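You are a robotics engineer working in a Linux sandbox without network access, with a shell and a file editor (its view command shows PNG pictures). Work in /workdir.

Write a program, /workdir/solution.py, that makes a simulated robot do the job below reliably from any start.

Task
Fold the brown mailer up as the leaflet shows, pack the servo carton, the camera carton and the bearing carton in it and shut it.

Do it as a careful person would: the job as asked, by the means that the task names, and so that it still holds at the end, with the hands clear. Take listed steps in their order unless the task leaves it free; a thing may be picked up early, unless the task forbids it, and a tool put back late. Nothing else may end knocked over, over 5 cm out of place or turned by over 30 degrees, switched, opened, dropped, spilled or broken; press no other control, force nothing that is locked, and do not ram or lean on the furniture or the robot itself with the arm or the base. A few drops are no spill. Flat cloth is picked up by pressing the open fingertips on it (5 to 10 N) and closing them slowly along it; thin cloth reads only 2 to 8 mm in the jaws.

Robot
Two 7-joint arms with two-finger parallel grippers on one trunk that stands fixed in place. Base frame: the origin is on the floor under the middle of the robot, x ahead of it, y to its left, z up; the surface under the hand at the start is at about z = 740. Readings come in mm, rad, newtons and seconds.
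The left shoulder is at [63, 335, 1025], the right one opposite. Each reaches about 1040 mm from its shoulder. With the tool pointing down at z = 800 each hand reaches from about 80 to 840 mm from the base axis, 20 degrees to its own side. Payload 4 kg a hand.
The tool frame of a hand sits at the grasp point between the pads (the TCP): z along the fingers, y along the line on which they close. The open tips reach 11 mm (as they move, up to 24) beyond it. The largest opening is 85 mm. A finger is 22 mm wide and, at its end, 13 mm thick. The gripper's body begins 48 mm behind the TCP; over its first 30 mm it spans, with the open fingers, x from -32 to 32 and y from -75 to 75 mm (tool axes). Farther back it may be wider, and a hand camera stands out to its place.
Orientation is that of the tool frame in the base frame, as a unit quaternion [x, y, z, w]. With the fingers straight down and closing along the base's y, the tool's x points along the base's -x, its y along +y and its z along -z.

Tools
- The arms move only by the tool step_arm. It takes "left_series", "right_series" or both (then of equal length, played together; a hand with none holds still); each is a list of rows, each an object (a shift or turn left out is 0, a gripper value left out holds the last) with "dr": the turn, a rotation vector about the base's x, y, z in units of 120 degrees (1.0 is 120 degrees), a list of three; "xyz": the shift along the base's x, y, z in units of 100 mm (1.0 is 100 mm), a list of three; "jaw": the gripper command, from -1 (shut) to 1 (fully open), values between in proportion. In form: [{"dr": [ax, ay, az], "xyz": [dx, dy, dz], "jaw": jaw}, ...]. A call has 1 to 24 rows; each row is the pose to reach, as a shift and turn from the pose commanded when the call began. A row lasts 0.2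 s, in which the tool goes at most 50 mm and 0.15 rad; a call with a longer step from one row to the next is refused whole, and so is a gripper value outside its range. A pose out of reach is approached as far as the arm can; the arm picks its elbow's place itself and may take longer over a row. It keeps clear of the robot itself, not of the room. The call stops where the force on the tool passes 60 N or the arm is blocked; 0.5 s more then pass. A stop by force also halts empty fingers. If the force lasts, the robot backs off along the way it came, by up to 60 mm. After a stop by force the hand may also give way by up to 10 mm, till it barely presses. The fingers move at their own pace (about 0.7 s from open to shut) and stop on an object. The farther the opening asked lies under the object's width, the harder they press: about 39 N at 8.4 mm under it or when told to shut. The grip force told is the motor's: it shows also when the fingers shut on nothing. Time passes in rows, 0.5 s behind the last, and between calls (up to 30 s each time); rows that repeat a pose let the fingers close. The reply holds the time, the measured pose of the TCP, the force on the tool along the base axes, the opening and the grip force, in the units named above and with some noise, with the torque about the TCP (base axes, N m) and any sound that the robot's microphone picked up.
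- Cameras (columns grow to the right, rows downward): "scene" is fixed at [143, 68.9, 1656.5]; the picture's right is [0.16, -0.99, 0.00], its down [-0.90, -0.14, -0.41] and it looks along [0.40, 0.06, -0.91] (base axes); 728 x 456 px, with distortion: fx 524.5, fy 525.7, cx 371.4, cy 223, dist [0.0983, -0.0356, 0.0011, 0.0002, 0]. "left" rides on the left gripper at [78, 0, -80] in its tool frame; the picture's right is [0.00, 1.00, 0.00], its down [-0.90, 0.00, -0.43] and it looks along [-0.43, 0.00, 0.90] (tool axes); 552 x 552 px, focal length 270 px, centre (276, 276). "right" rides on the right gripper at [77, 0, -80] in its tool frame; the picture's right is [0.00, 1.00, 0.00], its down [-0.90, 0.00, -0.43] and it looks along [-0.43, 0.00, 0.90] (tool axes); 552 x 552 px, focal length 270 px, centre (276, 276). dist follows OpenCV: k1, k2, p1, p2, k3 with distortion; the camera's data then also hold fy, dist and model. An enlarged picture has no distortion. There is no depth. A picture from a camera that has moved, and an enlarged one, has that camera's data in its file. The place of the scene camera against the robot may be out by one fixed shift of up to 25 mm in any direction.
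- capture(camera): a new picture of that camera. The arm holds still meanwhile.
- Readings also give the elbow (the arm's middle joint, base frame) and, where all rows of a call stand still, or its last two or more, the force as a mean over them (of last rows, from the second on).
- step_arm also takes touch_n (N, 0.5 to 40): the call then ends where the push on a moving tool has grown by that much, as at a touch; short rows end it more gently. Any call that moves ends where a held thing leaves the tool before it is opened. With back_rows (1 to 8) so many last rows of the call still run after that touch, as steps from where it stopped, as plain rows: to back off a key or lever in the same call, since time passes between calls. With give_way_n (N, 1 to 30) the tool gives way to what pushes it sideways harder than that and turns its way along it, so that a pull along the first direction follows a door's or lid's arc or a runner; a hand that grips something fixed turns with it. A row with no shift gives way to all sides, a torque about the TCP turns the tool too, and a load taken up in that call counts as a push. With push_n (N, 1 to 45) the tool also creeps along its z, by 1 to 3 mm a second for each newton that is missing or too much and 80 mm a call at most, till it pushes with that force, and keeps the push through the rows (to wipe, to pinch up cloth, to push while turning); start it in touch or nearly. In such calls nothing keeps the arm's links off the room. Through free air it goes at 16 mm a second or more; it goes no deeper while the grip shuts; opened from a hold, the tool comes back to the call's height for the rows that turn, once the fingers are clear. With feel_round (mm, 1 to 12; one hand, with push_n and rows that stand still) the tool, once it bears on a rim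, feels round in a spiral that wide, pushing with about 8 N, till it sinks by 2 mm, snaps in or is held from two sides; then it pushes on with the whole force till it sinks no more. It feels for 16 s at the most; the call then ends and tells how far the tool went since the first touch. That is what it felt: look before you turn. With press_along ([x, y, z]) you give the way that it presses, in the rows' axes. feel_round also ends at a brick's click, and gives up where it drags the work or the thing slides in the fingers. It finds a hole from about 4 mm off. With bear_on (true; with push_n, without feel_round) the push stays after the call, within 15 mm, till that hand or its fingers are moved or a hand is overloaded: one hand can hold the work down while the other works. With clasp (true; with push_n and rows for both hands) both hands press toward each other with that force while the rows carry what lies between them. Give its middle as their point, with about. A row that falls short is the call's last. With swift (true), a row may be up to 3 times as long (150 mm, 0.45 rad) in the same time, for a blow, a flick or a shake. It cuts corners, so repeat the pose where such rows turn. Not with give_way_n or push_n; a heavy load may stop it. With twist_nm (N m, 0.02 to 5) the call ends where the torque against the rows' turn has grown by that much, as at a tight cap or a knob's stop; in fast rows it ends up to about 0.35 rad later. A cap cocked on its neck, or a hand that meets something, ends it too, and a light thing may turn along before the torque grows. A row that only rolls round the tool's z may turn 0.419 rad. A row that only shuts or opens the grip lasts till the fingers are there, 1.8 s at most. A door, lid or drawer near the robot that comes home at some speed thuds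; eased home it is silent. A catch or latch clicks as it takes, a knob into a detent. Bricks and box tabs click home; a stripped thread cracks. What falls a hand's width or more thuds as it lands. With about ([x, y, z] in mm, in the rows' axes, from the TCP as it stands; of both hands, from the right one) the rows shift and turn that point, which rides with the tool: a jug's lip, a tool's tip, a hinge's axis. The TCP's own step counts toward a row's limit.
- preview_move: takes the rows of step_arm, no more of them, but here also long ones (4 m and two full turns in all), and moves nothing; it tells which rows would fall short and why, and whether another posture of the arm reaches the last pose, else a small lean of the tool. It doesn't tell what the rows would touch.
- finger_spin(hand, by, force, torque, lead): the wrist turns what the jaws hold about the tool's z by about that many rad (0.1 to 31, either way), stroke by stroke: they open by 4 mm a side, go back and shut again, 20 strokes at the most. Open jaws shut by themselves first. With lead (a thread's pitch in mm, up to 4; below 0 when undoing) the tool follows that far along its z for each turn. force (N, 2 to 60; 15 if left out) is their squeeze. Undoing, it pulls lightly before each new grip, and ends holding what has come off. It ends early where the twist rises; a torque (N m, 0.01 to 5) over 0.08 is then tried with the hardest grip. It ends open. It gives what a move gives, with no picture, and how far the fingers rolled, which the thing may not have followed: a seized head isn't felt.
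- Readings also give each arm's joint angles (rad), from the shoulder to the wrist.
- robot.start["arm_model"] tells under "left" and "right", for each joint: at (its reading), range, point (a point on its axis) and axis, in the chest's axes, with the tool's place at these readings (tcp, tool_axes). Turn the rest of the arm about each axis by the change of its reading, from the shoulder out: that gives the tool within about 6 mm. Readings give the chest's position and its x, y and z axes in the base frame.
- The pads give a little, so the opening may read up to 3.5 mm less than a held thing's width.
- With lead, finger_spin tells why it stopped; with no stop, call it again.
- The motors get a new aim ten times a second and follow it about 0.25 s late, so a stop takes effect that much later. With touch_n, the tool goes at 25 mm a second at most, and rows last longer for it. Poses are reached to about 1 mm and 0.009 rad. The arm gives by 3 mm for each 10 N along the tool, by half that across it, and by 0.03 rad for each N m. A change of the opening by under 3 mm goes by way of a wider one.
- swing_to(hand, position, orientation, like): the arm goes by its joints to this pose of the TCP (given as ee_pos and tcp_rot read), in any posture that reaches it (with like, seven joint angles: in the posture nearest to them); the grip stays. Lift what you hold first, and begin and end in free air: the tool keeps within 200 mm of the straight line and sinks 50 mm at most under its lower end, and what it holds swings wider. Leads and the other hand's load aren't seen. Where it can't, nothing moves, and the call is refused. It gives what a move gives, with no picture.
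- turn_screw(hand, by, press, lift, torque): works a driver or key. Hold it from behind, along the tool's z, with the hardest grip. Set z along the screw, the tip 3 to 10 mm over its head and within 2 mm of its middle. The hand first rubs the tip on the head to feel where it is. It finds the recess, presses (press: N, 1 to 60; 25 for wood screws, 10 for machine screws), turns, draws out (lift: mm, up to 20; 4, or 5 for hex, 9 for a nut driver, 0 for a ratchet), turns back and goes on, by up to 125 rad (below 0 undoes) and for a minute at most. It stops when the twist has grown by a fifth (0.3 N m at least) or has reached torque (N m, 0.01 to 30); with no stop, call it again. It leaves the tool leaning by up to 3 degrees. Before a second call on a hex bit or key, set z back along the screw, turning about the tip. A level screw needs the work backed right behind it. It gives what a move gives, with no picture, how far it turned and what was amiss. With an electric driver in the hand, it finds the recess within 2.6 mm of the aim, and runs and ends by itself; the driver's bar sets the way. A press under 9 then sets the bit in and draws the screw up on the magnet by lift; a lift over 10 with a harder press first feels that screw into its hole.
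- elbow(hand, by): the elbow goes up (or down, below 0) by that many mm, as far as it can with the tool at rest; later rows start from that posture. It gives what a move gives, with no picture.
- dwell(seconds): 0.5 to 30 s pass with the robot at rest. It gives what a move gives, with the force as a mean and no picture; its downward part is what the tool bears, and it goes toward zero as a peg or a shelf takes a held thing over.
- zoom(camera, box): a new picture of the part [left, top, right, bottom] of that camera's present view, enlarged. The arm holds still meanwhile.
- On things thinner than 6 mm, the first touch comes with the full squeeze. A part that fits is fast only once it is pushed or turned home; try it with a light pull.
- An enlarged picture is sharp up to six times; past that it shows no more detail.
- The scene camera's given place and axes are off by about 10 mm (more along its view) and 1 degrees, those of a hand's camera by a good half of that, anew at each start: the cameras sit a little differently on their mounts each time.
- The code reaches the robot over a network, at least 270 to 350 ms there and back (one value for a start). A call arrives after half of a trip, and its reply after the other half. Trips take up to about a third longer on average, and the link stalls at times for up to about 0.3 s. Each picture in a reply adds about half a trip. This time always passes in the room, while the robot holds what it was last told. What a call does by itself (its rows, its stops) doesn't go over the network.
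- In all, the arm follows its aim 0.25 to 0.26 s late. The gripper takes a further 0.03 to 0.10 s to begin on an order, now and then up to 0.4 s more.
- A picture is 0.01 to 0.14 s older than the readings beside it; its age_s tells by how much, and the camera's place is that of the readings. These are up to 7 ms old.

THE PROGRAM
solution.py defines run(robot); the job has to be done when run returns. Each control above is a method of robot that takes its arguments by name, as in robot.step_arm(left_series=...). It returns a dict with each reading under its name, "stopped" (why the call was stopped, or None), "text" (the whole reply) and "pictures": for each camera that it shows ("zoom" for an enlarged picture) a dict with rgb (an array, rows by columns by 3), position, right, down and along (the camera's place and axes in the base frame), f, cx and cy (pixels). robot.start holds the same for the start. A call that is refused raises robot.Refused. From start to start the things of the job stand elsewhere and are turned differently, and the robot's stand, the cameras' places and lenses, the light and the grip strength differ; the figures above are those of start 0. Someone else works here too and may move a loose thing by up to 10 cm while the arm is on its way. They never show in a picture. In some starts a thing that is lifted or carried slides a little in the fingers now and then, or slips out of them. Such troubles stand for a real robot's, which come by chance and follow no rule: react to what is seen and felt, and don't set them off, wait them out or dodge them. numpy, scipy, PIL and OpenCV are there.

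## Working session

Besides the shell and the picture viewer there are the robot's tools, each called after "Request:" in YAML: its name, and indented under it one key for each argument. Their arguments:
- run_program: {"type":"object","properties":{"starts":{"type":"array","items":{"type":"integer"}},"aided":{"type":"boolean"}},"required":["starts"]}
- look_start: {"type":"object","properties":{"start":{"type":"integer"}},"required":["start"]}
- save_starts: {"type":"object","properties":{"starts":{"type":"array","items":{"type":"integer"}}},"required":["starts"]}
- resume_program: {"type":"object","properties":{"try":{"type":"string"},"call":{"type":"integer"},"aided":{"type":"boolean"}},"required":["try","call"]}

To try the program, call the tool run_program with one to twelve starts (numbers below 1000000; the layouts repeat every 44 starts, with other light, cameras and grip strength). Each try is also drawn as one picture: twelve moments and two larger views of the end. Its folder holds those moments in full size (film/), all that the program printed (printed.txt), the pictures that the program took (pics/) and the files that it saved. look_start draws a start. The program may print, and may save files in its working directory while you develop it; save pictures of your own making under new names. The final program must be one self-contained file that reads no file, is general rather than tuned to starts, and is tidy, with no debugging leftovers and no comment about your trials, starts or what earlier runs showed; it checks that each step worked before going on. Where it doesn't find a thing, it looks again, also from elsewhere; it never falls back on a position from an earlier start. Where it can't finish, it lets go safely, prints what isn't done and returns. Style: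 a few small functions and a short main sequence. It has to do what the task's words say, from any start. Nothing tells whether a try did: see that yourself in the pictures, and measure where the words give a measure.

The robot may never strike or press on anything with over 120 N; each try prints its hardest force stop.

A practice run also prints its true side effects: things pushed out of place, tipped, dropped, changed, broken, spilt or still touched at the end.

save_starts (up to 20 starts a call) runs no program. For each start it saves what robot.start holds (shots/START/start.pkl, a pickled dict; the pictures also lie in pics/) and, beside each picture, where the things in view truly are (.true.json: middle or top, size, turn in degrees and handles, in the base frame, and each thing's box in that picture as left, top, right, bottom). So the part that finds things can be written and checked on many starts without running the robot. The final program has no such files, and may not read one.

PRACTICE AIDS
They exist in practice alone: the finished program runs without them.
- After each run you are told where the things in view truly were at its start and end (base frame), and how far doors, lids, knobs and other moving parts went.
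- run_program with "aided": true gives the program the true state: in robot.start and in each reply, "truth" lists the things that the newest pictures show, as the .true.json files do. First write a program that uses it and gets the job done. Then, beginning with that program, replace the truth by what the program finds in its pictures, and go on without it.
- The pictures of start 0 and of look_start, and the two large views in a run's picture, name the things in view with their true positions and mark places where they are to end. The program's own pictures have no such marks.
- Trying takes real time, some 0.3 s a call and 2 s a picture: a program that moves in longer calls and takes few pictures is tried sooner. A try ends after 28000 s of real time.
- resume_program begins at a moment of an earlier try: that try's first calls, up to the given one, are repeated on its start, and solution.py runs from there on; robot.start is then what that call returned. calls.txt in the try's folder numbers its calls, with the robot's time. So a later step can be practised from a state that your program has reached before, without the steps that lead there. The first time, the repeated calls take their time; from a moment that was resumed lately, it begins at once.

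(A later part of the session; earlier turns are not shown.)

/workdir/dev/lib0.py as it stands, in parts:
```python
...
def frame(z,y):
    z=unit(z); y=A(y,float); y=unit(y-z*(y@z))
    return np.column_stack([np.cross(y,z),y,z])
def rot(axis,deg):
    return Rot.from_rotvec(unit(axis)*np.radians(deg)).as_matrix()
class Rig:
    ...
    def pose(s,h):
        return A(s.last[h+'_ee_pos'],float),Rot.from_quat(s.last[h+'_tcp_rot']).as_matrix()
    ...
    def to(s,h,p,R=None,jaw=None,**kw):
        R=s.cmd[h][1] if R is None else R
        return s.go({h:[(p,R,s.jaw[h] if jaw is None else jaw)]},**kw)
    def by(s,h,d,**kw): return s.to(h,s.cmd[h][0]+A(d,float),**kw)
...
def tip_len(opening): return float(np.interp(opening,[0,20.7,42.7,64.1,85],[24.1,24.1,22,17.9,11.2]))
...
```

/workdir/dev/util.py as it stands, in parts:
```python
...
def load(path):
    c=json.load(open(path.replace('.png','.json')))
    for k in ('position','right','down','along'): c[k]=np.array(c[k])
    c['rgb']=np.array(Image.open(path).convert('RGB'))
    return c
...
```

```bash
cd /workdir; python3 - <<'E'
import pickle,json,glob
s=pickle.load(open('shots/21/start.pkl','rb'))
print(s.keys())
m=s['arm_model']
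for h in ('left','right'):
    print(h, m[h] if not isinstance(m[h],dict) else {k:(v if k!='joints' else None) for k,v in m[h].items()})
    for j in m[h].get('joints',[]): print(j)
seen=set()
for f in glob.glob('shots/*/pics/*.true.json'):
    for t in json.load(open(f))['things']:
        if t['name'] not in seen and 'mailer' not in t['name']:
            seen.add(t['name']); print(f[:9],t)
E
grep -h -o "the commanded pose now lies[^.]*\.[^.]*\.[^.]*\.[^.]*" runs/*/printed.txt | head -3; tail -5 runs/018*/calls.txt | cut -c1-600
```

```text
dict_keys(['stopped', 'text', 'clock', 'left_ee_pos', 'left_tcp_rot', 'left_wrist_force', 'left_moment', 'left_opening', 'left_grip_force', 'left_joint angles', 'left_elbow', 'right_ee_pos', 'right_tcp_rot', 'right_wrist_force', 'right_moment', 'right_opening', 'right_grip_force', 'right_joint angles', 'right_elbow', 'chest position', 'chest axes', 'pictures', 'arm_model'])
left {'at': [-0.19862, 0.54926, -0.87354, 1.36083, 0.41678, 1.42, 2.47924], 'range': [[-3.05433, 3.05433], [-2.19911, 2.19911], [-3.05433, 3.05433], [0.03491, 2.53073], [-3.05433, 3.05433], [-2.04204, 2.04204], [-3.05433, 3.05433]], 'point': [[60.0, 330.0, -128.4], [58.9, 335.3, 0.0], [165.3, 363.2, 179.4], [269.7, 380.0, 361.4], [429.0, 248.5, 332.7], [511.5, 183.9, 316.8], [511.4, 183.8, 149.4]], 'axis': [[0.0, 0.0, -1.0], [-0.1973, 0.9803, 0.0], [0.5117, 0.103, 0.8529], [0.5143, 0.7585, -0.4002], [0.7797, -0.6079, -0.1501], [0.6148, 0.7887, 0.0], [0.0001, -0.0001, -1.0]], 'slides': [False, False, False, False, False, False, False], 'tcp': [511.4, 183.8, 7.3], 'tool_axes': [[-1.0, -0.0002, -0.0001], [-0.0002, 1.0, -0.0001], [0.0001, -0.0001, -1.0]]}
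right {'at': [-0.46513, 0.54192, -1.07512, 1.52961, 0.48293, 1.35839, 2.48884], 'range': [[-3.05433, 3.05433], [-2.19911, 2.19911], [-3.05433, 3.05433], [0.03491, 2.53073], [-3.05433, 3.05433], [-2.04204, 2.04204], [-3.05433, 3.05433]], 'point': [[60.0, -330.0, -128.4], [57.6, -334.8, 0.0], [151.7, -389.2, 180.2], [245.8, -433.0, 363.4], [404.8, -304.4, 322.5], [487.0, -241.4, 300.3], [487.1, -241.2, 132.8]], 'axis': [[0.0, 0.0, 1.0], [0.4485, 0.8938, 0.0], [-0.461, 0.2313, -0.8567], [-0.4603, 0.7631, 0.4537], [-0.777, -0.5935, 0.2098], [-0.607, 0.7947, -0.0003], [-0.001, -0.0003, 1.0]], 'slides': [False, False, False, False, False, False, False], 'tcp': [487.2, -241.2, -9.2], 'tool_axes': [[-1.0, 0.0004, -0.001], [0.0004, 1.0, 0.0003], [0.001, 0.0003, -1.0]]}
shots/3/p {'name': 'servo carton', 'centre': [483.0, -199.0, 750.0], 'size': [56.0, 42.0, 21.0], 'yaw': -113.0, 'tilt': 0, 'foot_top_z': [740.0, 761.0], 'box': [448, 293, 480, 327]}
shots/3/p {'name': 'camera carton', 'centre': [531.0, -108.0, 748.0], 'size': [46.0, 46.0, 16.0], 'yaw': 179.0, 'tilt': 0, 'foot_top_z': [740.0, 756.0], 'box': [431, 249, 462, 279]}
shots/3/p {'name': 'bearing carton', 'centre': [656.0, -165.0, 748.0], 'size': [50.0, 36.0, 16.0], 'yaw': 37.0, 'tilt': 0, 'foot_top_z': [740.0, 756.0], 'box': [493, 229, 513, 255]}
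shots/3/p {'name': 'blue plug', 'centre': [529.0, -385.0, 745.0], 'size': [17.0, 10.0, 45.0], 'yaw': -90.0, 'tilt': 90, 'foot_top_z': [740.0, 750.0]}
shots/3/p {'name': 'blue lead', 'centre': [421.0, -415.0, 742.0], 'corners': [[353.0, -398.0, 742.0], [354.0, -436.0, 742.0], [507.0, -445.0, 745.0], [507.0, -385.0, 745.0]], 'top_z': 745.0, 'box': [496, 399, 556, 450]}
shots/33/ {'name': 'leaflet', 'centre': [762.0, 244.0, 873.0], 'size': [420.0, 193.0, 265.0], 'yaw': -93.0, 'tilt': 0, 'foot_top_z': [740.0, 1005.0], 'box': [199, -13, 452, 106]}
shots/8/p {'name': 'gear cover', 'centre': [488.0, 528.0, 756.0], 'size': [48.0, 56.0, 4.0], 'yaw': -90.0, 'tilt': 0, 'foot_top_z': [754.0, 758.0]}
shots/8/p {'name': 'pin cap', 'centre': [360.0, 518.0, 752.0], 'size': [15.0, 15.0, 12.0], 'yaw': 90.0, 'tilt': 0, 'foot_top_z': [746.0, 758.0], 'box': [170, 193, 180, 203]}
shots/17/ {'name': 'gear arm', 'centre': [460.0, 595.0, 757.0], 'size': [71.0, 35.0, 6.0], 'yaw': -90.0, 'tilt': 0, 'foot_top_z': [754.0, 760.0], 'box': [217, 164, 237, 179]}
shots/17/ {'name': 'parts board', 'centre': [510.0, 570.0, 747.0], 'size': [150.0, 285.0, 14.0], 'yaw': -90.0, 'tilt': 0, 'foot_top_z': [740.0, 754.0], 'box': [212, 111, 287, 219]}
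shots/9/p {'name': 'right claw finger', 'centre': [482.0, 562.0, 764.0], 'size': [43.0, 118.0, 20.0], 'yaw': -90.0, 'tilt': 0, 'foot_top_z': [754.0, 774.0], 'box': [165, 397, 252, 444]}
shots/11/ {'name': 'red plug', 'centre': [579.0, -524.0, 746.0], 'size': [12.0, 12.0, 46.0], 'yaw': -90.0, 'tilt': 90, 'foot_top_z': [739.0, 753.0], 'box': [637, 370, 652, 391]}
shots/20/ {'name': 'wiring chart', 'centre': [746.0, -425.0, 864.0], 'size': [400.0, 163.0, 248.0], 'yaw': -90.0, 'tilt': 0, 'foot_top_z': [740.0, 988.0], 'box': [523, 95, 716, 311]}
62 125.8 s step_arm
63 126.8 s step_arm
64 130.8 s step_arm
65 132.5 s step_arm
66 133.5 s step_arm
```

```bash
cd /workdir; cat > dev/e4.py <<'E'
def run(robot):
    g=Rig(robot); h='right'
    R0=frame([0,0,-1],[0,1,0])
    g.to('left',[450,400,1050])
    Ry=rot([0,0,1],-90)@R0
    g.to(h,[300,-150,850],R0,-1); g.to(h,[250,-150,800],Ry,-1)
    for R,jaws in ((Ry,(-1,-.5,0.1,0.45,1)),(R0,(-1,0.3))):
        g.to(h,[230,-150,800],R)
        for j in jaws:
            g.to(h,[200,-150,790],R,j,hold=4)
            op=g.last[h+'_opening']; L=tip_len(op); x=290-(op/2 if R is Ry else 4)-14
            out=[]
            for d in (3,9,16,22,27,32,38,45,52,60,68):
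                g.cmd[h]=g.pose(h)
                g.to(h,[x-(22 if d>3 else 0),-150,g.cmd[h][0][2]],R); g.to(h,[g.cmd[h][0][0],-150,740-d+L],R)
                r=g.by(h,[45,0,0],mm=3,touch_n=2)
                p,Rm=g.pose(h); x=p[0]; out.append('%d:%.1f'%(d,290-x))
                if d==3 and j==-1: print(r['text'][:400])
            g.by(h,[-10,0,0]); g.to(h,[g.cmd[h][0][0],-150,800],R)
            print('y' if R is Ry else 'x','open',op,' '.join(out))
E
cat dev/lib0.py dev/e4.py > solution.py
```

```text
(no output)
```

Request:
run_program:
  starts: [21]
  aided: true

```text
start 21: the program ran to its end; ended at 415 s after 257 calls; force stops 0; side effects: none; picture: runs/019_start21/film.png
truly, at the start (base frame, mm): brown mailer middle [456.0, 126.0, 741.0], turned -92.0 degrees; servo carton middle [515.0, -161.0, 750.0], turned 57.0 degrees; brown mailer inside top [460.0, 126.0, 742.0], turned -92.0 degrees; camera carton middle [593.0, -195.0, 748.0], turned -164.0 degrees; bearing carton middle [414.0, -190.0, 748.0], turned 55.0 degrees; brown mailer left back ear middle [539.0, 230.0, 741.0], turned to 0.0 degrees (shut 90.0, open 0.0); brown mailer back wall middle [538.0, 124.0, 741.0], turned to -0.0 degrees (shut 90.0, open 0.0); brown mailer left outer wall middle [459.0, 244.0, 741.0], turned to -0.0 degrees (shut 90.0, open 0.0); brown mailer left wall top middle [460.0, 277.0, 741.0], turned to -0.0 degrees (shut 90.0, open 0.0); brown mailer left lid wing middle [621.0, 221.0, 741.0], turned to 0.0 degrees (shut 90.0, open 0.0); brown mailer lid middle [618.0, 122.0, 741.0], turned to -0.0 degrees (shut 90.0, open 0.0); blue plug middle [578.0, -385.0, 745.0], turned -90.0 degrees; brown mailer left inner wall middle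 [461.0, 309.0, 741.0], turned to -0.0 degrees (shut 90.0, open 0.0); brown mailer left front ear middle [379.0, 235.0, 741.0], turned to -0.0 degrees (shut 90.0, open 0.0); blue lead middle [471.0, -415.0, 742.0]; brown mailer front wall middle [375.0, 128.0, 741.0], turned to 0.0 degrees (shut 90.0, open 0.0)
truly, at the end (base frame, mm): brown mailer middle [456.0, 126.0, 741.0], turned -92.0 degrees; servo carton middle [515.0, -161.0, 750.0], turned 57.0 degrees; brown mailer inside top [460.0, 126.0, 742.0], turned -92.0 degrees; camera carton middle [593.0, -195.0, 748.0], turned -164.0 degrees; bearing carton middle [414.0, -190.0, 748.0], turned 55.0 degrees; brown mailer right front ear middle [373.0, 22.0, 741.0], turned to -0.0 degrees (shut 90.0, open 0.0); brown mailer right inner wall middle [451.0, -57.0, 741.0], turned to -0.0 degrees (shut 90.0, open 0.0); brown mailer right wall top middle [452.0, -24.0, 741.0], turned to -0.0 degrees (shut 90.0, open 0.0); brown mailer right outer wall middle [453.0, 9.0, 741.0], turned to -0.0 degrees (shut 90.0, open 0.0); pin cap middle [460.0, 418.0, 752.0], turned 90.0 degrees; pin cap middle [395.0, 418.0, 752.0], turned 90.0 degrees; brown mailer front wall middle [375.0, 128.0, 741.0], turned to 0.0 degrees (shut 90.0, open 0.0); gear arm middle [460.0, 495.0, 757.0], turned -90.0 degrees; claw link middle [395.0, 495.0, 757.0], turned -90.0 degrees; parts board middle [510.0, 470.0, 747.0], turned -90.0 degrees; brown mailer right back ear middle [533.0, 17.0, 741.0], turned to 0.0 degrees (shut 90.0, open 0.0)
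truly, parts that move: brown mailer left back ear turns from 90 (shut) to 0 (open) degrees: 0 at the start, 0 to 0 on the way, 0 at the end; brown mailer back wall turns from 90 (shut) to 0 (open) degrees: -0 at the start, -0 to -0 on the way, -0 at the end; brown mailer left outer wall turns from 90 (shut) to 0 (open) degrees: -0 at the start, -0 to -0 on the way, -0 at the end; brown mailer left wall top turns from 90 (shut) to 0 (open) degrees: -0 at the start, -0 to -0 on the way, -0 at the end; brown mailer left lid wing turns from 90 (shut) to 0 (open) degrees: 0 at the start, 0 to 0 on the way, 0 at the end; brown mailer lid turns from 90 (shut) to 0 (open) degrees: -0 at the start, -0 to -0 on the way, -0 at the end; brown mailer left inner wall turns from 90 (shut) to 0 (open) degrees: -0 at the start, -0 to -0 on the way, -0 at the end; brown mailer left front ear turns from 90 (shut) to 0 (open) degrees: -0 at the start, -0 to -0 on the way, -0 at the end
clock: 15.3
left_ee_pos: [449.6, 400.0, 1050.4]
left_tcp_rot: [0.0, 1.0, 0.0, 0.0]
left_wrist_force: [0.1, -0.9, -0.5]
left_moment: [0.01, -0.03, 0.02]
left_opening: 85.1
left_grip_force: 0.1
left_joint angles: [-0.902, 0.37, -1.014, 1.573, 0.319, 1.375, 2.998]
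left_elbow: [147.4, 452.1, 1417.8]
right_ee_pos: [283.7, -149.2, 760.6]
right_tcp_rot: [0.707, 0.707, 0.002, 0.0]
right_wrist_force: [0.1,
y open 0.0 3:6.3 9:6.4 16:6.8 22:9.2 27:27.0 32:29.9 38:30.4 45:31.3 52:32.1 60:33.0 68:34.0
y open 20.7 3:17.4 9:17.9 16:19.3 22:20.6 27:20.7 32:40.3 38:43.1 45:42.9 52:43.1 60:43.0 68:42.6
y open 46.9 3:30.8 9:31.0 16:32.0 22:33.6 27:33.5 32:33.4 38:55.2 45:57.1 52:57.2 60:57.2 68:56.8
y open 62.3 3:37.7 9:38.5 16:39.7 22:41.3 27:41.2 32:41.1 38:40.9 45:41.2 52:41.0 60:41.1 68:41.1
y open 85.0 3:49.3 9:49.0 16:49.9 22:50.1 27:49.9 32:50.1 38:50.0 45:50.1 52:50.2 60:50.2 68:50.0
clock: 303.5
left_ee_pos: [449.6, 400.0, 1050.3]
left_tcp_rot: [0.0, 1.0, 0.0, 0.0]
left_wrist_force: [-0.1, 0.9, 1.2]
left_moment: [0.0, -0.02, 0.01]
left_opening: 85.1
left_grip_force: 0.1
left_joint angles: [-0.902, 0.37, -1.012, 1.573, 0.318, 1.375, 2.998]
left_elbow: [147.4, 452.1, 1417.8]
right_ee_pos: [283.9, -149.2, 761.4]
right_tcp_rot: [0.002, 1.0, -0.001, 0.0]
right_wrist_force: [-0.6, 
x open 0.0 3:6.1 9:6.0 16:6.0 22:6.0 27:6.0 32:5.9 38:6.1 45:15.1 52:14.9 60:14.8 68:14.9
x open 55.6 3:6.3 9:5.9 16:6.1 22:6.1 27:6.0 32:6.3 38:6.1 45:15.2 52:15.1 60:15.0 68:14.9
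```

```bash
cd /workdir; cat runs/019*/printed.txt | cut -c1-200 | head -40; sed -n 115,175p runs/019*/calls.txt | tr '\n' ';'; ls runs/019*/film
```

```text
clock: 15.3
left_ee_pos: [449.6, 400.0, 1050.4]
left_tcp_rot: [0.0, 1.0, 0.0, 0.0]
left_wrist_force: [0.1, -0.9, -0.5]
left_moment: [0.01, -0.03, 0.02]
left_opening: 85.1
left_grip_force: 0.1
left_joint angles: [-0.902, 0.37, -1.014, 1.573, 0.319, 1.375, 2.998]
left_elbow: [147.4, 452.1, 1417.8]
right_ee_pos: [283.7, -149.2, 760.6]
right_tcp_rot: [0.707, 0.707, 0.002, 0.0]
right_wrist_force: [0.1,
y open 0.0 3:6.3 9:6.4 16:6.8 22:9.2 27:27.0 32:29.9 38:30.4 45:31.3 52:32.1 60:33.0 68:34.0
y open 20.7 3:17.4 9:17.9 16:19.3 22:20.6 27:20.7 32:40.3 38:43.1 45:42.9 52:43.1 60:43.0 68:42.6
y open 46.9 3:30.8 9:31.0 16:32.0 22:33.6 27:33.5 32:33.4 38:55.2 45:57.1 52:57.2 60:57.2 68:56.8
y open 62.3 3:37.7 9:38.5 16:39.7 22:41.3 27:41.2 32:41.1 38:40.9 45:41.2 52:41.0 60:41.1 68:41.1
y open 85.0 3:49.3 9:49.0 16:49.9 22:50.1 27:49.9 32:50.1 38:50.0 45:50.1 52:50.2 60:50.2 68:50.0
clock: 303.5
left_ee_pos: [449.6, 400.0, 1050.3]
left_tcp_rot: [0.0, 1.0, 0.0, 0.0]
left_wrist_force: [-0.1, 0.9, 1.2]
left_moment: [0.0, -0.02, 0.01]
left_opening: 85.1
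left_grip_force: 0.1
left_joint angles: [-0.902, 0.37, -1.012, 1.573, 0.318, 1.375, 2.998]
left_elbow: [147.4, 452.1, 1417.8]
right_ee_pos: [283.9, -149.2, 761.4]
right_tcp_rot: [0.002, 1.0, -0.001, 0.0]
right_wrist_force: [-0.6, 
x open 0.0 3:6.1 9:6.0 16:6.0 22:6.0 27:6.0 32:5.9 38:6.1 45:15.1 52:14.9 60:14.8 68:14.9
x open 55.6 3:6.3 9:5.9 16:6.1 22:6.1 27:6.0 32:6.3 38:6.1 45:15.2 52:15.1 60:15.0 68:14.9
115 177.0 s step_arm;116 178.8 s step_arm;117 179.9 s step_arm;118 181.0 s step_arm;119 183.7 s step_arm;120 184.7 s step_arm;121 185.7 s step_arm;122 188.3 s step_arm;123 189.4 s step_arm;124 190.5 s step_arm;125 193.2 s step_arm;126 194.3 s step_arm;127 195.4 s step_arm;128 198.1 s step_arm;129 199.2 s step_arm;130 200.2 s step_arm;131 202.9 s step_arm;132 204.0 s step_arm;133 205.1 s step_arm;134 207.8 s step_arm;135 211.4 s step_arm;136 212.5 s step_arm;137 215.3 s step_arm;138 216.4 s step_arm;139 217.5 s step_arm;140 220.2 s step_arm;141 221.2 s step_arm;142 222.3 s step_arm;143 225.0 s step_arm;144 226.1 s step_arm;145 227.2 s step_arm;146 230.0 s step_arm;147 231.0 s step_arm;148 232.4 s step_arm;149 236.9 s step_arm;150 237.9 s step_arm;151 239.3 s step_arm;152 241.0 s step_arm;153 242.8 s step_arm;154 243.8 s step_arm;155 246.5 s step_arm;156 247.6 s step_arm;157 249.0 s step_arm;158 251.6 s step_arm;159 253.2 s step_arm;160 254.3 s step_arm;161 256.9 s step_arm;162 258.1 s step_arm;163 259.2 s step_arm;164 261.8 s step_arm;165 263.1 s step_arm;166 264.1 s step_arm;167 266.8 s step_arm;168 267.9 s step_arm;169 268.9 s step_arm;170 271.6 s step_arm;171 273.0 s step_arm;172 274.1 s step_arm;173 276.8 s step_arm;174 277.9 s step_arm;175 278.9 s step_arm;00_0s.png
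01_26s.png
02_50s.png
03_69s.png
04_94s.png
05_120s.png
06_152s.png
07_191s.png
08_241s.png
09_283s.png
10_353s.png
11_415s.png
```

View /workdir/runs/019_start21/film.png

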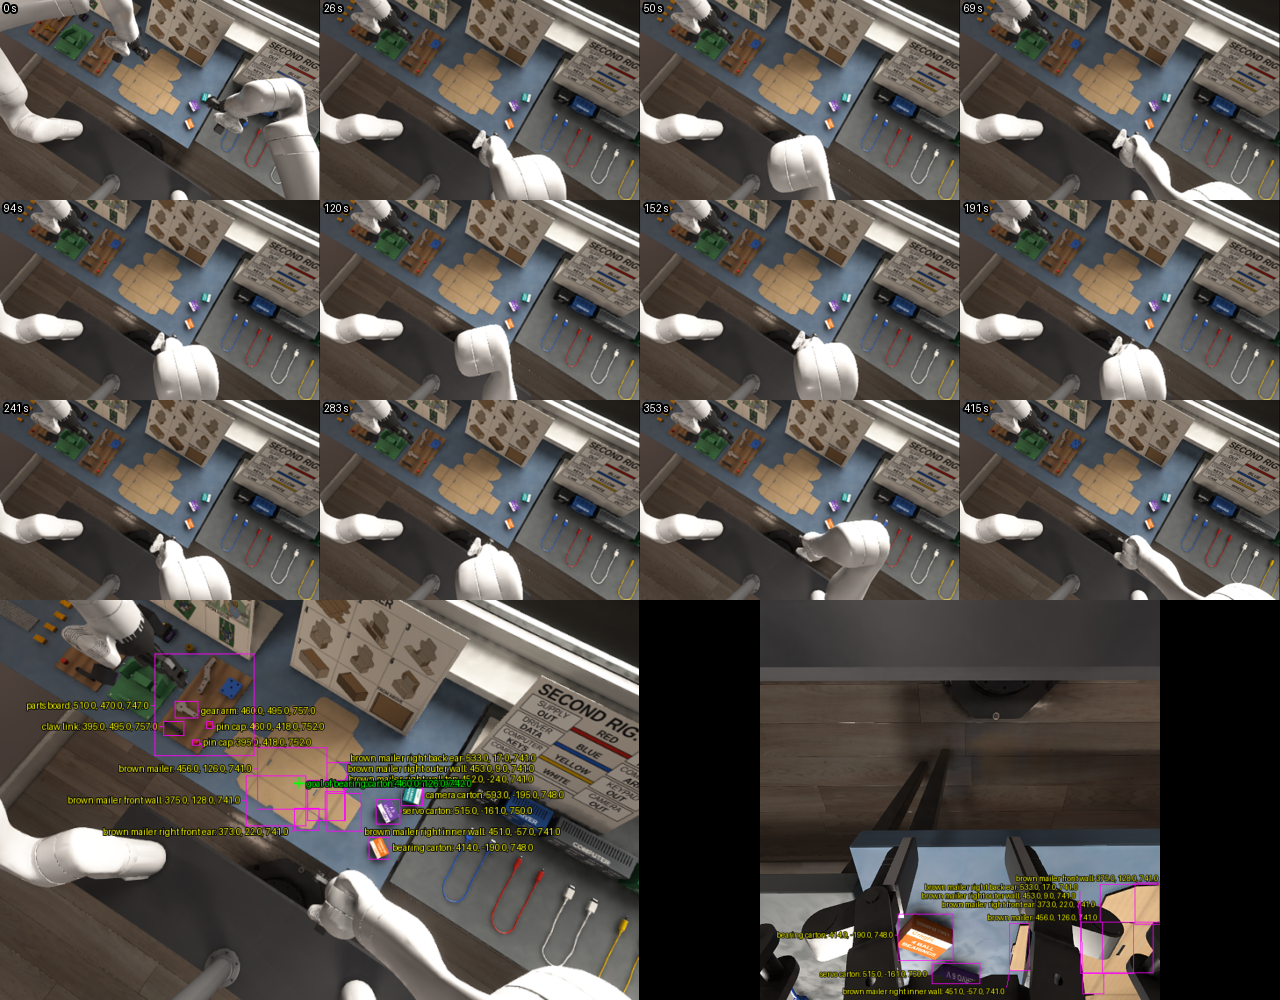

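```bash
cd /workdir; cat > dev/e4.py <<'E'
def run(robot):
    g=Rig(robot); h='right'
    R0=frame([0,0,-1],[0,1,0])
    g.to('left',[450,400,1050])
    R=rot([0,0,1],-90)@R0
    g.to(h,[300,-150,850],R0,-1); g.to(h,[250,-150,800],R,-1)
    for j in (0.0,0.2,0.45,1):
        g.to(h,[200,-150,790],R,j,hold=4)
        op=g.last[h+'_opening']; L=tip_len(op)
        out=[]
        for d in (30,35,40,45,52,60,72):
            g.cmd[h]=g.pose(h)
            g.to(h,[205,-150,g.cmd[h][0][2]],R); g.to(h,[205,-150,740-d+L],R)
            r=g.by(h,[60,0,0],mm=3,touch_n=2)
            p,Rm=g.pose(h); out.append('%.0f:%.1f'%(740+L-p[2],295-p[0]))
        g.by(h,[-30,0,0]); g.to(h,[g.cmd[h][0][0],-150,800],R)
        print('open',op,' '.join(out))
    print(r['stopped'])
E
cat dev/lib0.py dev/e4.py > solution.py
```

```text
(no output)
```

Request:
run_program:
  starts: [21]

```text
start 21: the program ran to its end; ended at 231 s after 99 calls; force stops 0; side effects: none; picture: runs/020_start21/film.png
truly, at the start (base frame, mm): brown mailer middle [456.0, 126.0, 741.0], turned -92.0 degrees; servo carton middle [515.0, -161.0, 750.0], turned 57.0 degrees; brown mailer inside top [460.0, 126.0, 742.0], turned -92.0 degrees; camera carton middle [593.0, -195.0, 748.0], turned -164.0 degrees; bearing carton middle [414.0, -190.0, 748.0], turned 55.0 degrees; brown mailer left back ear middle [539.0, 230.0, 741.0], turned to 0.0 degrees (shut 90.0, open 0.0); brown mailer back wall middle [538.0, 124.0, 741.0], turned to -0.0 degrees (shut 90.0, open 0.0); brown mailer left outer wall middle [459.0, 244.0, 741.0], turned to -0.0 degrees (shut 90.0, open 0.0); brown mailer left wall top middle [460.0, 277.0, 741.0], turned to -0.0 degrees (shut 90.0, open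 0.0); brown mailer left lid wing middle [621.0, 221.0, 741.0], turned to 0.0 degrees (shut 90.0, open 0.0); brown mailer lid middle [618.0, 122.0, 741.0], turned to -0.0 degrees (shut 90.0, open 0.0); blue plug middle [578.0, -385.0, 745.0], turned -90.0 degrees; brown mailer left inner wall middle [461.0, 309.0, 741.0], turned to -0.0 degrees (shut 90.0, open 0.0); brown mailer left front ear middle [379.0, 235.0, 741.0], turned to -0.0 degrees (shut 90.0, open 0.0); blue lead middle [471.0, -415.0, 742.0]; brown mailer front wall middle [375.0, 128.0, 741.0], turned to 0.0 degrees (shut 90.0, open 0.0)
truly, at the end (base frame, mm): brown mailer middle [456.0, 126.0, 741.0], turned -92.0 degrees; servo carton middle [515.0, -161.0, 750.0], turned 57.0 degrees; brown mailer inside top [460.0, 126.0, 742.0], turned -92.0 degrees; camera carton middle [593.0, -195.0, 748.0], turned -164.0 degrees; bearing carton middle [414.0, -190.0, 748.0], turned 55.0 degrees; brown mailer right front ear middle [373.0, 22.0, 741.0], turned to -0.0 degrees (shut 90.0, open 0.0); brown mailer right inner wall middle [451.0, -57.0, 741.0], turned to -0.0 degrees (shut 90.0, open 0.0); brown mailer right wall top middle [452.0, -24.0, 741.0], turned to -0.0 degrees (shut 90.0, open 0.0); pin cap middle [460.0, 418.0, 752.0], turned 90.0 degrees; brown mailer right outer wall middle [453.0, 9.0, 741.0], turned to -0.0 degrees (shut 90.0, open 0.0); pin cap middle [395.0, 418.0, 752.0], turned 90.0 degrees; gear arm middle [460.0, 495.0, 757.0], turned -90.0 degrees; claw link middle [395.0, 495.0, 757.0], turned -90.0 degrees; parts board middle [510.0, 470.0, 747.0], turned -90.0 degrees; brown mailer left inner wall middle [461.0, 309.0, 741.0], turned to -0.0 degrees (shut 90.0, open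 0.0); gear cover middle [588.0, 428.0, 756.0], turned -90.0 degrees
truly, parts that move: brown mailer left back ear turns from 90 (shut) to 0 (open) degrees: 0 at the start, 0 to 0 on the way, 0 at the end; brown mailer back wall turns from 90 (shut) to 0 (open) degrees: -0 at the start, -0 to -0 on the way, -0 at the end; brown mailer left outer wall turns from 90 (shut) to 0 (open) degrees: -0 at the start, -0 to -0 on the way, -0 at the end; brown mailer left wall top turns from 90 (shut) to 0 (open) degrees: -0 at the start, -0 to -0 on the way, -0 at the end; brown mailer left lid wing turns from 90 (shut) to 0 (open) degrees: 0 at the start, 0 to 0 on the way, 0 at the end; brown mailer lid turns from 90 (shut) to 0 (open) degrees: -0 at the start, -0 to -0 on the way, -0 at the end; brown mailer left inner wall turns from 90 (shut) to 0 (open) degrees: -0 at the start, -0 to -0 on the way, -0 at the end; brown mailer left front ear turns from 90 (shut) to 0 (open) degrees: -0 at the start, -0 to -0 on the way, -0 at the end
open 42.9 30:36.6 30:36.6 29:36.5 29:36.4 29:36.3 31:36.5 31:36.4
open 50.9 30:40.6 30:40.7 30:40.6 30:40.6 30:40.5 30:40.6 30:40.5
open 61.7 -2:30.4 -2:29.1 -2:29.2 -1:30.0 -2:30.0 -2:29.0 -2:30.6
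open 84.7 -5:29.8 -5:29.8 -5:29.2 -4:30.3 -4:28.8 -4:20.7 -4:30.1
None
```

```bash
cd /workdir; sed -i 's/-150/30/g; s/for j in (0.0,0.2,0.45,1)/for j in (-1,-.15,0.15,0.45,1)/; s/(30,35,40,45,52,60,72)/(20,26,32,38,45,55,65)/' dev/e4.py; cat dev/lib0.py dev/e4.py > solution.py
```

```text
(no output)
```

Request:
run_program:
  starts: [21]
  aided: true

```text
start 21: the program ran to its end; ended at 281 s after 123 calls; force stops 0; side effects: none; picture: runs/021_start21/film.png
truly, at the start (base frame, mm): brown mailer middle [456.0, 126.0, 741.0], turned -92.0 degrees; servo carton middle [515.0, -161.0, 750.0], turned 57.0 degrees; brown mailer inside top [460.0, 126.0, 742.0], turned -92.0 degrees; camera carton middle [593.0, -195.0, 748.0], turned -164.0 degrees; bearing carton middle [414.0, -190.0, 748.0], turned 55.0 degrees; brown mailer left back ear middle [539.0, 230.0, 741.0], turned to 0.0 degrees (shut 90.0, open 0.0); brown mailer back wall middle [538.0, 124.0, 741.0], turned to -0.0 degrees (shut 90.0, open 0.0); brown mailer left outer wall middle [459.0, 244.0, 741.0], turned to -0.0 degrees (shut 90.0, open 0.0); brown mailer left wall top middle [460.0, 277.0, 741.0], turned to -0.0 degrees (shut 90.0, open 0.0); brown mailer left lid wing middle [621.0, 221.0, 741.0], turned to 0.0 degrees (shut 90.0, open 0.0); brown mailer lid middle [618.0, 122.0, 741.0], turned to -0.0 degrees (shut 90.0, open 0.0); blue plug middle [578.0, -385.0, 745.0], turned -90.0 degrees; brown mailer left inner wall middle [461.0, 309.0, 741.0], turned to -0.0 degrees (shut 90.0, open 0.0); brown mailer left front ear middle [379.0, 235.0, 741.0], turned to -0.0 degrees (shut 90.0, open 0.0); blue lead middle [471.0, -415.0, 742.0]; brown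 mailer front wall middle [375.0, 128.0, 741.0], turned to 0.0 degrees (shut 90.0, open 0.0)
truly, at the end (base frame, mm): brown mailer middle [456.0, 126.0, 741.0], turned -92.0 degrees; servo carton middle [515.0, -161.0, 750.0], turned 57.0 degrees; brown mailer inside top [460.0, 126.0, 742.0], turned -92.0 degrees; camera carton middle [593.0, -195.0, 748.0], turned -164.0 degrees; bearing carton middle [414.0, -190.0, 748.0], turned 55.0 degrees; brown mailer right front ear middle [373.0, 22.0, 741.0], turned to -0.0 degrees (shut 90.0, open 0.0); brown mailer front wall middle [375.0, 128.0, 741.0], turned to 0.0 degrees (shut 90.0, open 0.0); brown mailer right outer wall middle [453.0, 9.0, 741.0], turned to -0.0 degrees (shut 90.0, open 0.0); brown mailer right wall top middle [452.0, -24.0, 741.0], turned to -0.0 degrees (shut 90.0, open 0.0); brown mailer right inner wall middle [451.0, -57.0, 741.0], turned to -0.0 degrees (shut 90.0, open 0.0); brown mailer left front ear middle [379.0, 235.0, 741.0], turned to -0.0 degrees (shut 90.0, open 0.0); pin cap middle [460.0, 418.0, 752.0], turned 90.0 degrees; pin cap middle [395.0, 418.0, 752.0], turned 90.0 degrees; gear arm middle [460.0, 495.0, 757.0], turned -90.0 degrees; claw link middle [395.0, 495.0, 757.0], turned -90.0 degrees; parts board middle [510.0, 470.0, 747.0], turned -90.0 degrees
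truly, parts that move: brown mailer left back ear turns from 90 (shut) to 0 (open) degrees: 0 at the start, 0 to 0 on the way, 0 at the end; brown mailer back wall turns from 90 (shut) to 0 (open) degrees: -0 at the start, -0 to -0 on the way, -0 at the end; brown mailer left outer wall turns from 90 (shut) to 0 (open) degrees: -0 at the start, -0 to -0 on the way, -0 at the end; brown mailer left wall top turns from 90 (shut) to 0 (open) degrees: -0 at the start, -0 to -0 on the way, -0 at the end; brown mailer left lid wing turns from 90 (shut) to 0 (open) degrees: 0 at the start, 0 to 0 on the way, 0 at the end; brown mailer lid turns from 90 (shut) to 0 (open) degrees: -0 at the start, -0 to -0 on the way, -0 at the end; brown mailer left inner wall turns from 90 (shut) to 0 (open) degrees: -0 at the start, -0 to -0 on the way, -0 at the end; brown mailer left front ear turns from 90 (shut) to 0 (open) degrees: -0 at the start, -0 to -0 on the way, -0 at the end
open 0.0 20:30.2 26:30.2 32:34.9 37:35.5 45:36.5 55:37.6 65:38.6
open 35.9 21:33.1 26:33.2 30:33.2 30:33.2 30:33.2 30:33.2 30:32.9
open 49.1 20:39.5 26:39.4 32:39.6 32:39.6 32:39.7 32:39.8 31:39.5
open 61.9 -2:29.6 -2:30.0 -2:28.8 -2:30.9 -2:29.6 -3:29.1 -3:30.7
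open 84.9 -5:30.0 -5:29.7 -4:30.4 -4:23.1 -4:19.5 -3:29.5 -4:30.7
None
```

```bash
cd /workdir; cat > dev/lib1.py <<'E'
import numpy as np
from scipy.spatial.transform import Rotation as Rot
np.set_printoptions(precision=1, suppress=True, linewidth=200)
TABLE = 740.0
SIDE = {'left': 1, 'right': -1}
OTHER = {'left': 'right', 'right': 'left'}
def vec(*v): return np.array(v, float)
def sin(a): return np.sin(np.radians(a))
def cos(a): return np.cos(np.radians(a))
def turn(v): return Rot.from_rotvec(np.radians(v)).as_matrix()
def attitude(lx, ly, az):
    return turn([-ly, lx, 0]) @ turn([0, 0, az]) @ np.diag([1., -1, -1])
def tip_len(opening): return np.interp(opening, [0, 21, 43, 64, 85], [24.1, 24.1, 22, 17.9, 11.2])
def pose(x, y, z, lx=0, ly=0, az=180, gap=0): return vec(x, y, z, lx, ly, az, gap)
class Hand:
    """poses: tip x,y,z (z above table), lean x, lean y, camera azimuth, opening"""
    def __init__(s, rig, name):
        s.rig, s.name, s.side = rig, name, SIDE[name]
        s.gap = 85.
        s.sync()
    def read(s, key): return s.rig.last[s.name + '_' + key]
    def tcp(s): return vec(*s.read('ee_pos')), Rot.from_quat(s.read('tcp_rot')).as_matrix()
    def wrap(s, az): return s.side * ((s.side * az + 225) % 360 - 225)
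    def measured(s):
        p, R = s.tcp(); up = -R[:, 2]
        lean = up[:2] / max(np.hypot(*up[:2]), 1e-9) * np.degrees(np.arctan2(np.hypot(*up[:2]), up[2]))
        x = turn([-lean[1], lean[0], 0]).T @ R[:, 0]
        tip = p + R[:, 2] * tip_len(s.gap) - vec(0, 0, TABLE)
        return vec(*tip, *lean, s.wrap(np.degrees(np.arctan2(x[1], x[0]))), s.gap)
    def sync(s): s.aim = s.measured()
    def force(s): return vec(*(s.rig.last.get(s.name + '_mean force') or s.read('wrist_force')))
    def frame(s, q):
        R = attitude(*q[3:6]); return q[:3] + vec(0, 0, TABLE) - R[:, 2] * tip_len(q[6]), R
    def move(s, *way, mm=45, rest=0, sync=True, **opt):
        if sync and np.linalg.norm(s.force()) < 2.5: s.sync()
        rows, a = [], s.aim
        for b in way:
            b = b.copy(); b[5] = s.wrap(b[5]); d = b - a
            n = int(max(np.linalg.norm(s.frame(b)[0]-s.frame(a)[0]) / mm, (np.hypot(*d[3:5]) + abs(d[5])) / 8)) + 1
            rows += [a + d * k / n for k in range(1, n + 1)]; a = b
        rows += [a] * rest
        for i in range(0, len(rows), 24):
            p0, R0 = s.frame(s.aim); series = []
            for q in rows[i:i + 24]:
                p, R = s.frame(q)
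                series.append({'xyz': list((p - p0) / 100), 'jaw': float(np.clip(q[6] / 42.5 - 1, -1, 1)),
                               'dr': list(Rot.from_matrix(R @ R0.T).as_rotvec(degrees=True) / 120)})
            r = s.rig.call('step_arm', **{s.name + '_series': series}, **opt)
            s.aim, s.gap = q, q[6]
            if r['stopped']:
                s.sync()
                if 'as was asked' not in r['stopped']: print('STOP', s.name, r['stopped'][:150])
                return True
        e = s.measured() - s.aim
        if np.linalg.norm(s.force()) < 2.5 and 'push_n' not in opt and (np.linalg.norm(e[:3]) > 4 or abs(e[3:6]).max() > 3): print('SHORT', s.name, s.aim, e)
        return False
    def by(s, dx=0, dy=0, dz=0, **opt):
        if opt.get('sync', True) and np.linalg.norm(s.force()) < 2.5: s.sync()
        return s.move(s.aim + vec(dx, dy, dz, 0, 0, 0, 0), **opt)
    def travel(s, q, z=None, **opt):
        s.sync(); z = max(s.aim[2], q[2]) if z is None else z
        a, b = s.aim.copy(), q.copy(); a[2] = max(a[2], z); b[2] = max(z, b[2])
        return s.move(a, b, q, **opt)
class Box:
    def __init__(s, x, y, yaw): s.x, s.y, s.yaw = x, y, yaw
    def dir(s, x, y): return vec(x * cos(s.yaw) - y * sin(s.yaw), x * sin(s.yaw) + y * cos(s.yaw))
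    def at(s, x, y, z, lx=0, ly=0, az=180, gap=0):
        return vec(*(s.dir(x, y) + (s.x, s.y)), z, *s.dir(lx, ly), az + s.yaw, gap)
    def local(s, q):
        b = Box(0, 0, -s.yaw); return vec(*b.dir(q[0] - s.x, q[1] - s.y), q[2], *b.dir(*q[3:5]), q[5] - s.yaw, q[6])
class Rig:
    def __init__(s, robot):
        s.robot, s.last, s.truth, s.n = robot, robot.start, {}, 0
        s.note(robot.start)
        s.left, s.right = Hand(s, 'left'), Hand(s, 'right')
        for h in (s.left, s.right):
            h.gap = h.read('opening') if h.read('grip_force') < 5 else 0; h.sync()
    def note(s, r):
        for t in r.get('truth') or []: s.truth[t['name']] = t
    def call(s, name, **kw):
        s.last = getattr(s.robot, name)(**kw); s.note(s.last); s.n += 1; return s.last
    def box(s):
        m = s.truth['brown mailer']; return Box(m['centre'][0], m['centre'][1], (m['yaw'] + 90 + 180) % 360 - 180)
    def show(s, tag, h=None, keys=''):
        short = lambda n: ''.join(w[0] for w in n.split()[2:]).upper()
        cur = s.last.get('truth') or []
        a = ' '.join('%s %.0f' % (short(t['name']), t['now']) for t in cur if 'now' in t and (abs(t['now']) > .6 or short(t['name']) in keys.split()))
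        m = [t for t in cur if t['name'] == 'brown mailer']; B = s.box()
        print('#%d %s' % (s.n, tag), '|', a, '|', ('box %.0f %.0f %.0f %.0f t%s' % (*m[0]['centre'], B.yaw, m[0]['tilt'])) if m else '', *((B.local(h.measured())[:3], 'F', h.force()) if h else ()))
    def peek(s, cam='scene', P=None, half=70):
        c = s.robot.start['pictures']['scene'] if cam == 'scene' and 'scene' in s.robot.start['pictures'] else s.call('capture', camera=cam)['pictures'][cam]
        B = s.box(); P = B.at(*(P or (20, 0, 40)))[:3] + vec(0, 0, TABLE)
        d = P - c['position']; z = d @ c['along']
        u = c['cx'] + c['f'] * (d @ c['right']) / z; v = c['cy'] + c['f'] * (d @ c['down']) / z
        H, W = c['rgb'].shape[:2]; u = np.clip(u, half, W - half); v = np.clip(v, half, H - half)
        return s.call('zoom', camera=cam, box=[int(u - half), int(v - half), int(u + half), int(v + half)])
DOWN = [0, 0, -1]
def press(h, q, force=35):
    """fingertips down on the card"""
    lean = np.hypot(*q[3:5]); q = q.copy(); q[2] = 2 + 11 * sin(lean) + 6
    h.travel(q, 90)
    h.by(dz=-12, mm=2, touch_n=3)
    h.move(h.aim, rest=5, push_n=force, press_along=DOWN, bear_on=True)
def let_go(h, dz=90):
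    h.move(h.aim + vec(0, 0, 25, 0, 0, 0, 0), sync=False); h.sync(); h.by(dz=dz - 25)
def lift_edge(g, h, B, out, hinge, length, along, az, force, top):
    """out: unit (x, y) from the hinge to the free edge"""
    out = vec(*out); side = vec(-out[1], out[0]) * along
    def P(r, z): return B.at(*(out * (hinge + r + 11) + side), z, 0, 0, az)
    h.travel(P(length + 7, 6), 90)
    h.by(dz=-10, mm=1.5, touch_n=2)
    h.by(dz=0.3)
    d = B.dir(*out)
    h.by(*(-d * 14), mm=1, touch_n=2); g.show('edge', h)
    q0 = h.aim.copy()
    def arc(a, pre): return q0 + vec(*(-d * (length * (1 - cos(a)) + pre)), length * sin(a), 0, 0, 0, 0)
    return arc
def sweep_way(B, out, hinge, length, along, az, lean, overlap, angles):
    out = vec(*out); side = vec(-out[1], out[0]) * along; way = []
    for a in angles:
        r = length - overlap
        u = r * cos(a) + sin(a) + overlap * max(cos(a + lean), 0) / cos(lean); z = 1 + r * sin(a) - cos(a)
        way.append(B.at(*(out * (hinge + u + 11 * cos(lean)) + side), z - 11 * sin(lean), *(out * lean), az))
    return way
E
cat > dev/e5.py <<'E'
def run(robot):
    g=Rig(robot); L,R=g.left,g.right; B=g.box()
    R.move(pose(350,-150,250))
    press(L,B.at(35,0,0,20,0,180,70),12); g.show('press',L)
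    T=Box(420,140,0); q=T.at(35,0,0,20,0,180,70); q[2]=L.aim[2]
    L.move(q,mm=8,sync=False,push_n=12,press_along=DOWN); g.show('drag',L)
    L.move(L.aim,rest=5,sync=False,push_n=35,press_along=DOWN,bear_on=True); g.show('hold',L)
    B=g.box()
    arc=lift_edge(g,R,B,(-1,0),51,61,30,180,15,60)
    R.move(arc(0,12),mm=3,rest=2,sync=False); g.show('pre',R)
    for a,pre in ((8,12),(16,11),(24,9),(32,7),(40,5),(48,4),(56,3),(62,3)):
        R.move(arc(a,pre),mm=3,sync=False); g.show('lift %d'%a,R)
    R.by(dx=-45,dz=-15,sync=False); g.show('rel',R)
    R.travel(B.at(-120,-200,120))
    let_go(L); g.show('free')
    B=g.box()
    press(R,B.at(0,-180,0,0,-15,-90,65)); g.show('hold',R)
    B=g.box()
    arc=lift_edge(g,L,B,(1,0),51,215,0,180,5,60)
    L.move(arc(0,5),mm=3,rest=2,sync=False); g.show('pre',L)
    for a,pre in ((4,5),(8,6),(16,6),(24,7),(32,7),(40,6),(48,5),(56,4),(64,4)):
        L.move(arc(a,pre),mm=10,sync=False); g.show('lift %d'%a,L,'L BW TF')
    L.move(arc(50,-10),arc(35,-20),sync=False); g.show('rel',L,'L BW TF')
    g.peek()
E
cat dev/lib1.py dev/e5.py > solution.py
```

```text
(no output)
```

Request:
run_program:
  starts: [21]
  aided: true

```text
start 21: the program ran to its end; ended at 82 s after 43 calls; force stops 0; side effects: spares mailer right inner is still touched; picture: runs/022_start21/film.png
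truly, at the start (base frame, mm): brown mailer middle [456.0, 126.0, 741.0], turned -92.0 degrees; servo carton middle [515.0, -161.0, 750.0], turned 57.0 degrees; brown mailer inside top [460.0, 126.0, 742.0], turned -92.0 degrees; camera carton middle [593.0, -195.0, 748.0], turned -164.0 degrees; bearing carton middle [414.0, -190.0, 748.0], turned 55.0 degrees; brown mailer left back ear middle [539.0, 230.0, 741.0], turned to 0.0 degrees (shut 90.0, open 0.0); brown mailer back wall middle [538.0, 124.0, 741.0], turned to -0.0 degrees (shut 90.0, open 0.0); brown mailer left outer wall middle [459.0, 244.0, 741.0], turned to -0.0 degrees (shut 90.0, open 0.0); brown mailer left wall top middle [460.0, 277.0, 741.0], turned to -0.0 degrees (shut 90.0, open 0.0); brown mailer left lid wing middle [621.0, 221.0, 741.0], turned to 0.0 degrees (shut 90.0, open 0.0); brown mailer lid middle [618.0, 122.0, 741.0], turned to -0.0 degrees (shut 90.0, open 0.0); blue plug middle [578.0, -385.0, 745.0], turned -90.0 degrees; brown mailer left inner wall middle [461.0, 309.0, 741.0], turned to -0.0 degrees (shut 90.0, open 0.0); brown mailer left front ear middle [379.0, 235.0, 741.0], turned to -0.0 degrees (shut 90.0, open 0.0); blue lead middle [471.0, -415.0, 742.0]; brown mailer front wall middle [375.0, 128.0, 741.0], turned to 0.0 degrees (shut 90.0, open 0.0)
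truly, at the end (base frame, mm): brown mailer middle [427.0, 134.0, 742.0], turned -91.0 degrees; servo carton middle [515.0, -161.0, 750.0], turned 57.0 degrees; brown mailer inside top [431.0, 134.0, 743.0], turned -91.0 degrees; camera carton middle [593.0, -195.0, 748.0], turned -164.0 degrees; brown mailer right inner wall middle [425.0, -49.0, 741.0], turned to 1.0 degrees (shut 90.0, open 0.0); brown mailer right wall top middle [426.0, -16.0, 741.0], turned to -0.1 degrees (shut 90.0, open 0.0); brown mailer right outer wall middle [426.0, 17.0, 742.0], turned to -0.9 degrees (shut 90.0, open 0.0); brown mailer right back ear middle [506.0, 27.0, 742.0], turned to 0.0 degrees (shut 90.0, open 0.0); brown mailer right front ear middle [346.0, 29.0, 746.0], turned to 0.0 degrees (shut 90.0, open 0.0); brown mailer tuck flap middle [665.0, 132.0, 746.0], turned to 0.4 degrees (shut 90.0, open 0.0); leaflet middle [842.0, 113.0, 873.0], turned -92.0 degrees; brown mailer lid middle [589.0, 133.0, 743.0], turned to 3.2 degrees (shut 90.0, open 0.0); brown mailer right lid wing middle [588.0, 33.0, 743.0], turned to -0.0 degrees (shut 90.0, open 0.0); brown mailer back wall middle [509.0, 133.0, 742.0], turned to -1.0 degrees (shut 90.0, open 0.0); brown mailer front wall middle [346.0, 135.0, 746.0], turned to 6.7 degrees (shut 90.0, open 0.0); brown mailer left lid wing middle [590.0, 232.0, 743.0], turned to 0.1 degrees (shut 90.0, open 0.0)
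truly, parts that move: brown mailer left back ear turns from 90 (shut) to 0 (open) degrees: 0 at the start, 0 to 0.4 on the way, 0.4 at the end; brown mailer back wall turns from 90 (shut) to 0 (open) degrees: -0 at the start, -1 to 11.8 on the way, -1 at the end; brown mailer left outer wall turns from 90 (shut) to 0 (open) degrees: -0 at the start, -0 to 0.1 on the way, 0.1 at the end; brown mailer left wall top turns from 90 (shut) to 0 (open) degrees: -0 at the start, -0 to -0 on the way, -0 at the end; brown mailer left lid wing turns from 90 (shut) to 0 (open) degrees: 0 at the start, 0 to 0.1 on the way, 0.1 at the end; brown mailer lid turns from 90 (shut) to 0 (open) degrees: -0 at the start, -0.1 to 14.9 on the way, 3.2 at the end; brown mailer left inner wall turns from 90 (shut) to 0 (open) degrees: -0 at the start, -0 to -0 on the way, -0 at the end; brown mailer left front ear turns from 90 (shut) to 0 (open) degrees: -0 at the start, -0 to -0 on the way, 0 at the end
 |  | box 456 126 741 -2 t0 [34.5 -0.3  5.7] F [-2.6  1.6 11. ]
#5 drag |  | box 429 134 741 -1 t0 [30.6  4.6  5.1] F [ 4.2 -0.9 11.5]
#6 hold |  | box 429 134 741 -1 t0 [30.3  3.5  3.3] F [-1.2  1.1 30.3]
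#10 edge |  | box 429 134 741 -1 t0 [-125.4  -30.5   -0.1] F [ 1.1 -0.4 -0.6]
#11 pre |  | box 429 134 741 -1 t0 [-122.7  -29.7    0.1] F [-11.5  -2.    2.1]
#12 lift 8 | FW 7 | box 430 133 741 -1 t0 [-122.3  -29.3    7.1] F [-11.9  -0.3  -0.6]
#13 lift 16 | FW 14 | box 430 133 741 -1 t0 [-120.8  -29.4   14.8] F [-11.9  -1.6   0.5]
#14 lift 24 | FW 22 | box 430 133 741 -1 t0 [-118.1  -29.4   23.2] F [-7.4 -0.9 -0.3]
#15 lift 32 | FW 7 | box 430 133 741 -1 t0 [-109.8  -28.8   32.4] F [-0.1 -0.3 -0.1]
#16 lift 40 | FW 7 | box 430 133 741 -1 t0 [-106.6  -28.5   39.6] F [-0.1  0.9  1.1]
#17 lift 48 | FW 7 | box 430 133 741 -1 t0 [-102.6  -27.9   45.4] F [ 0.1 -0.7  0.2]
#18 lift 56 | FW 7 | box 430 133 741 -1 t0 [-97.6 -28.3  50.2] F [ 0.2 -0.4  1.1]
#19 lift 62 | FW 7 | box 430 133 741 -1 t0 [-91.2 -28.   53.4] F [0.  0.6 0.1]
#20 rel | FW 7 | box 430 133 741 -1 t0 [-135.3  -28.8   38.7] F [0.2 0.  0.4]
STOP left stopped in row 1 (left hand): the held thing left the tool; the commanded pose is now the measured one
#23 free | FW 7 | box 428 134 741 -1 t0
#27 hold | FW 7 | box 428 134 741 -1 t0 [   0.9 -179.8    3.5] F [-3.8 -3.5 27.6]
#31 edge |  | box 429 134 741 -1 t0 [276.7   0.   -0.2] F [ 1.1 -0.4  0. ]
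#32 pre |  | box 427 134 741 -1 t0 [277.1   2.3   0.9] F [ 6.7  1.2 -0.1]
#33 lift 4 | TF 0 L 3 BW 2 | box 427 134 741 -1 t0 [276.7   2.6  15.2] F [4.4 1.9 0.5]
#34 lift 8 | TF 1 L 6 BW 4 | box 427 134 741 -1 t0 [274.7   2.8  30.6] F [5.3 1.6 1.1]
#35 lift 16 | TF 4 L 10 BW 8 | box 427 134 741 -1 t0 [267.7   2.6  59.7] F [4.9 1.6 0.4]
#36 lift 24 | TF 7 L 15 BW 12 | box 427 134 741 -1 t0 [256.2   2.   88. ] F [4.1 1.  1.3]
#37 lift 32 | RIW 1 ROW -1 TF 0 L 3 BW -1 | box 427 134 742 -1 t0 [239.9  -0.1 113.4] F [0.8 0.7 0.1]
#38 lift 40 | RIW 1 ROW -1 TF 0 L 3 BW -1 | box 427 134 742 -1 t0 [223.5  -0.2 137.7] F [-0.3 -0.7 -0.2]
#39 lift 48 | RIW 1 ROW -1 TF 0 L 3 BW -1 FW 7 | box 427 134 742 -1 t0 [203.3  -0.1 159.5] F [-0.7  0.3 -0.3]
#40 lift 56 | RIW 1 ROW -1 L 3 BW -1 FW 7 TF 0 | box 427 134 742 -1 t0 [181.6   0.4 177.8] F [ 0.2 -0.8  0.3]
#41 lift 64 | RIW 1 ROW -1 BW -1 FW 7 L 3 TF 0 | box 427 134 742 -1 t0 [155.4   0.2 193.6] F [ 0.5 -0.4 -0.5]
#42 rel | RIW 1 ROW -1 TF 0 L 3 BW -1 FW 7 | box 427 134 742 -1 t0 [260.7  -1.2 123.1] F [-0.3 -0.6  0.3]
```

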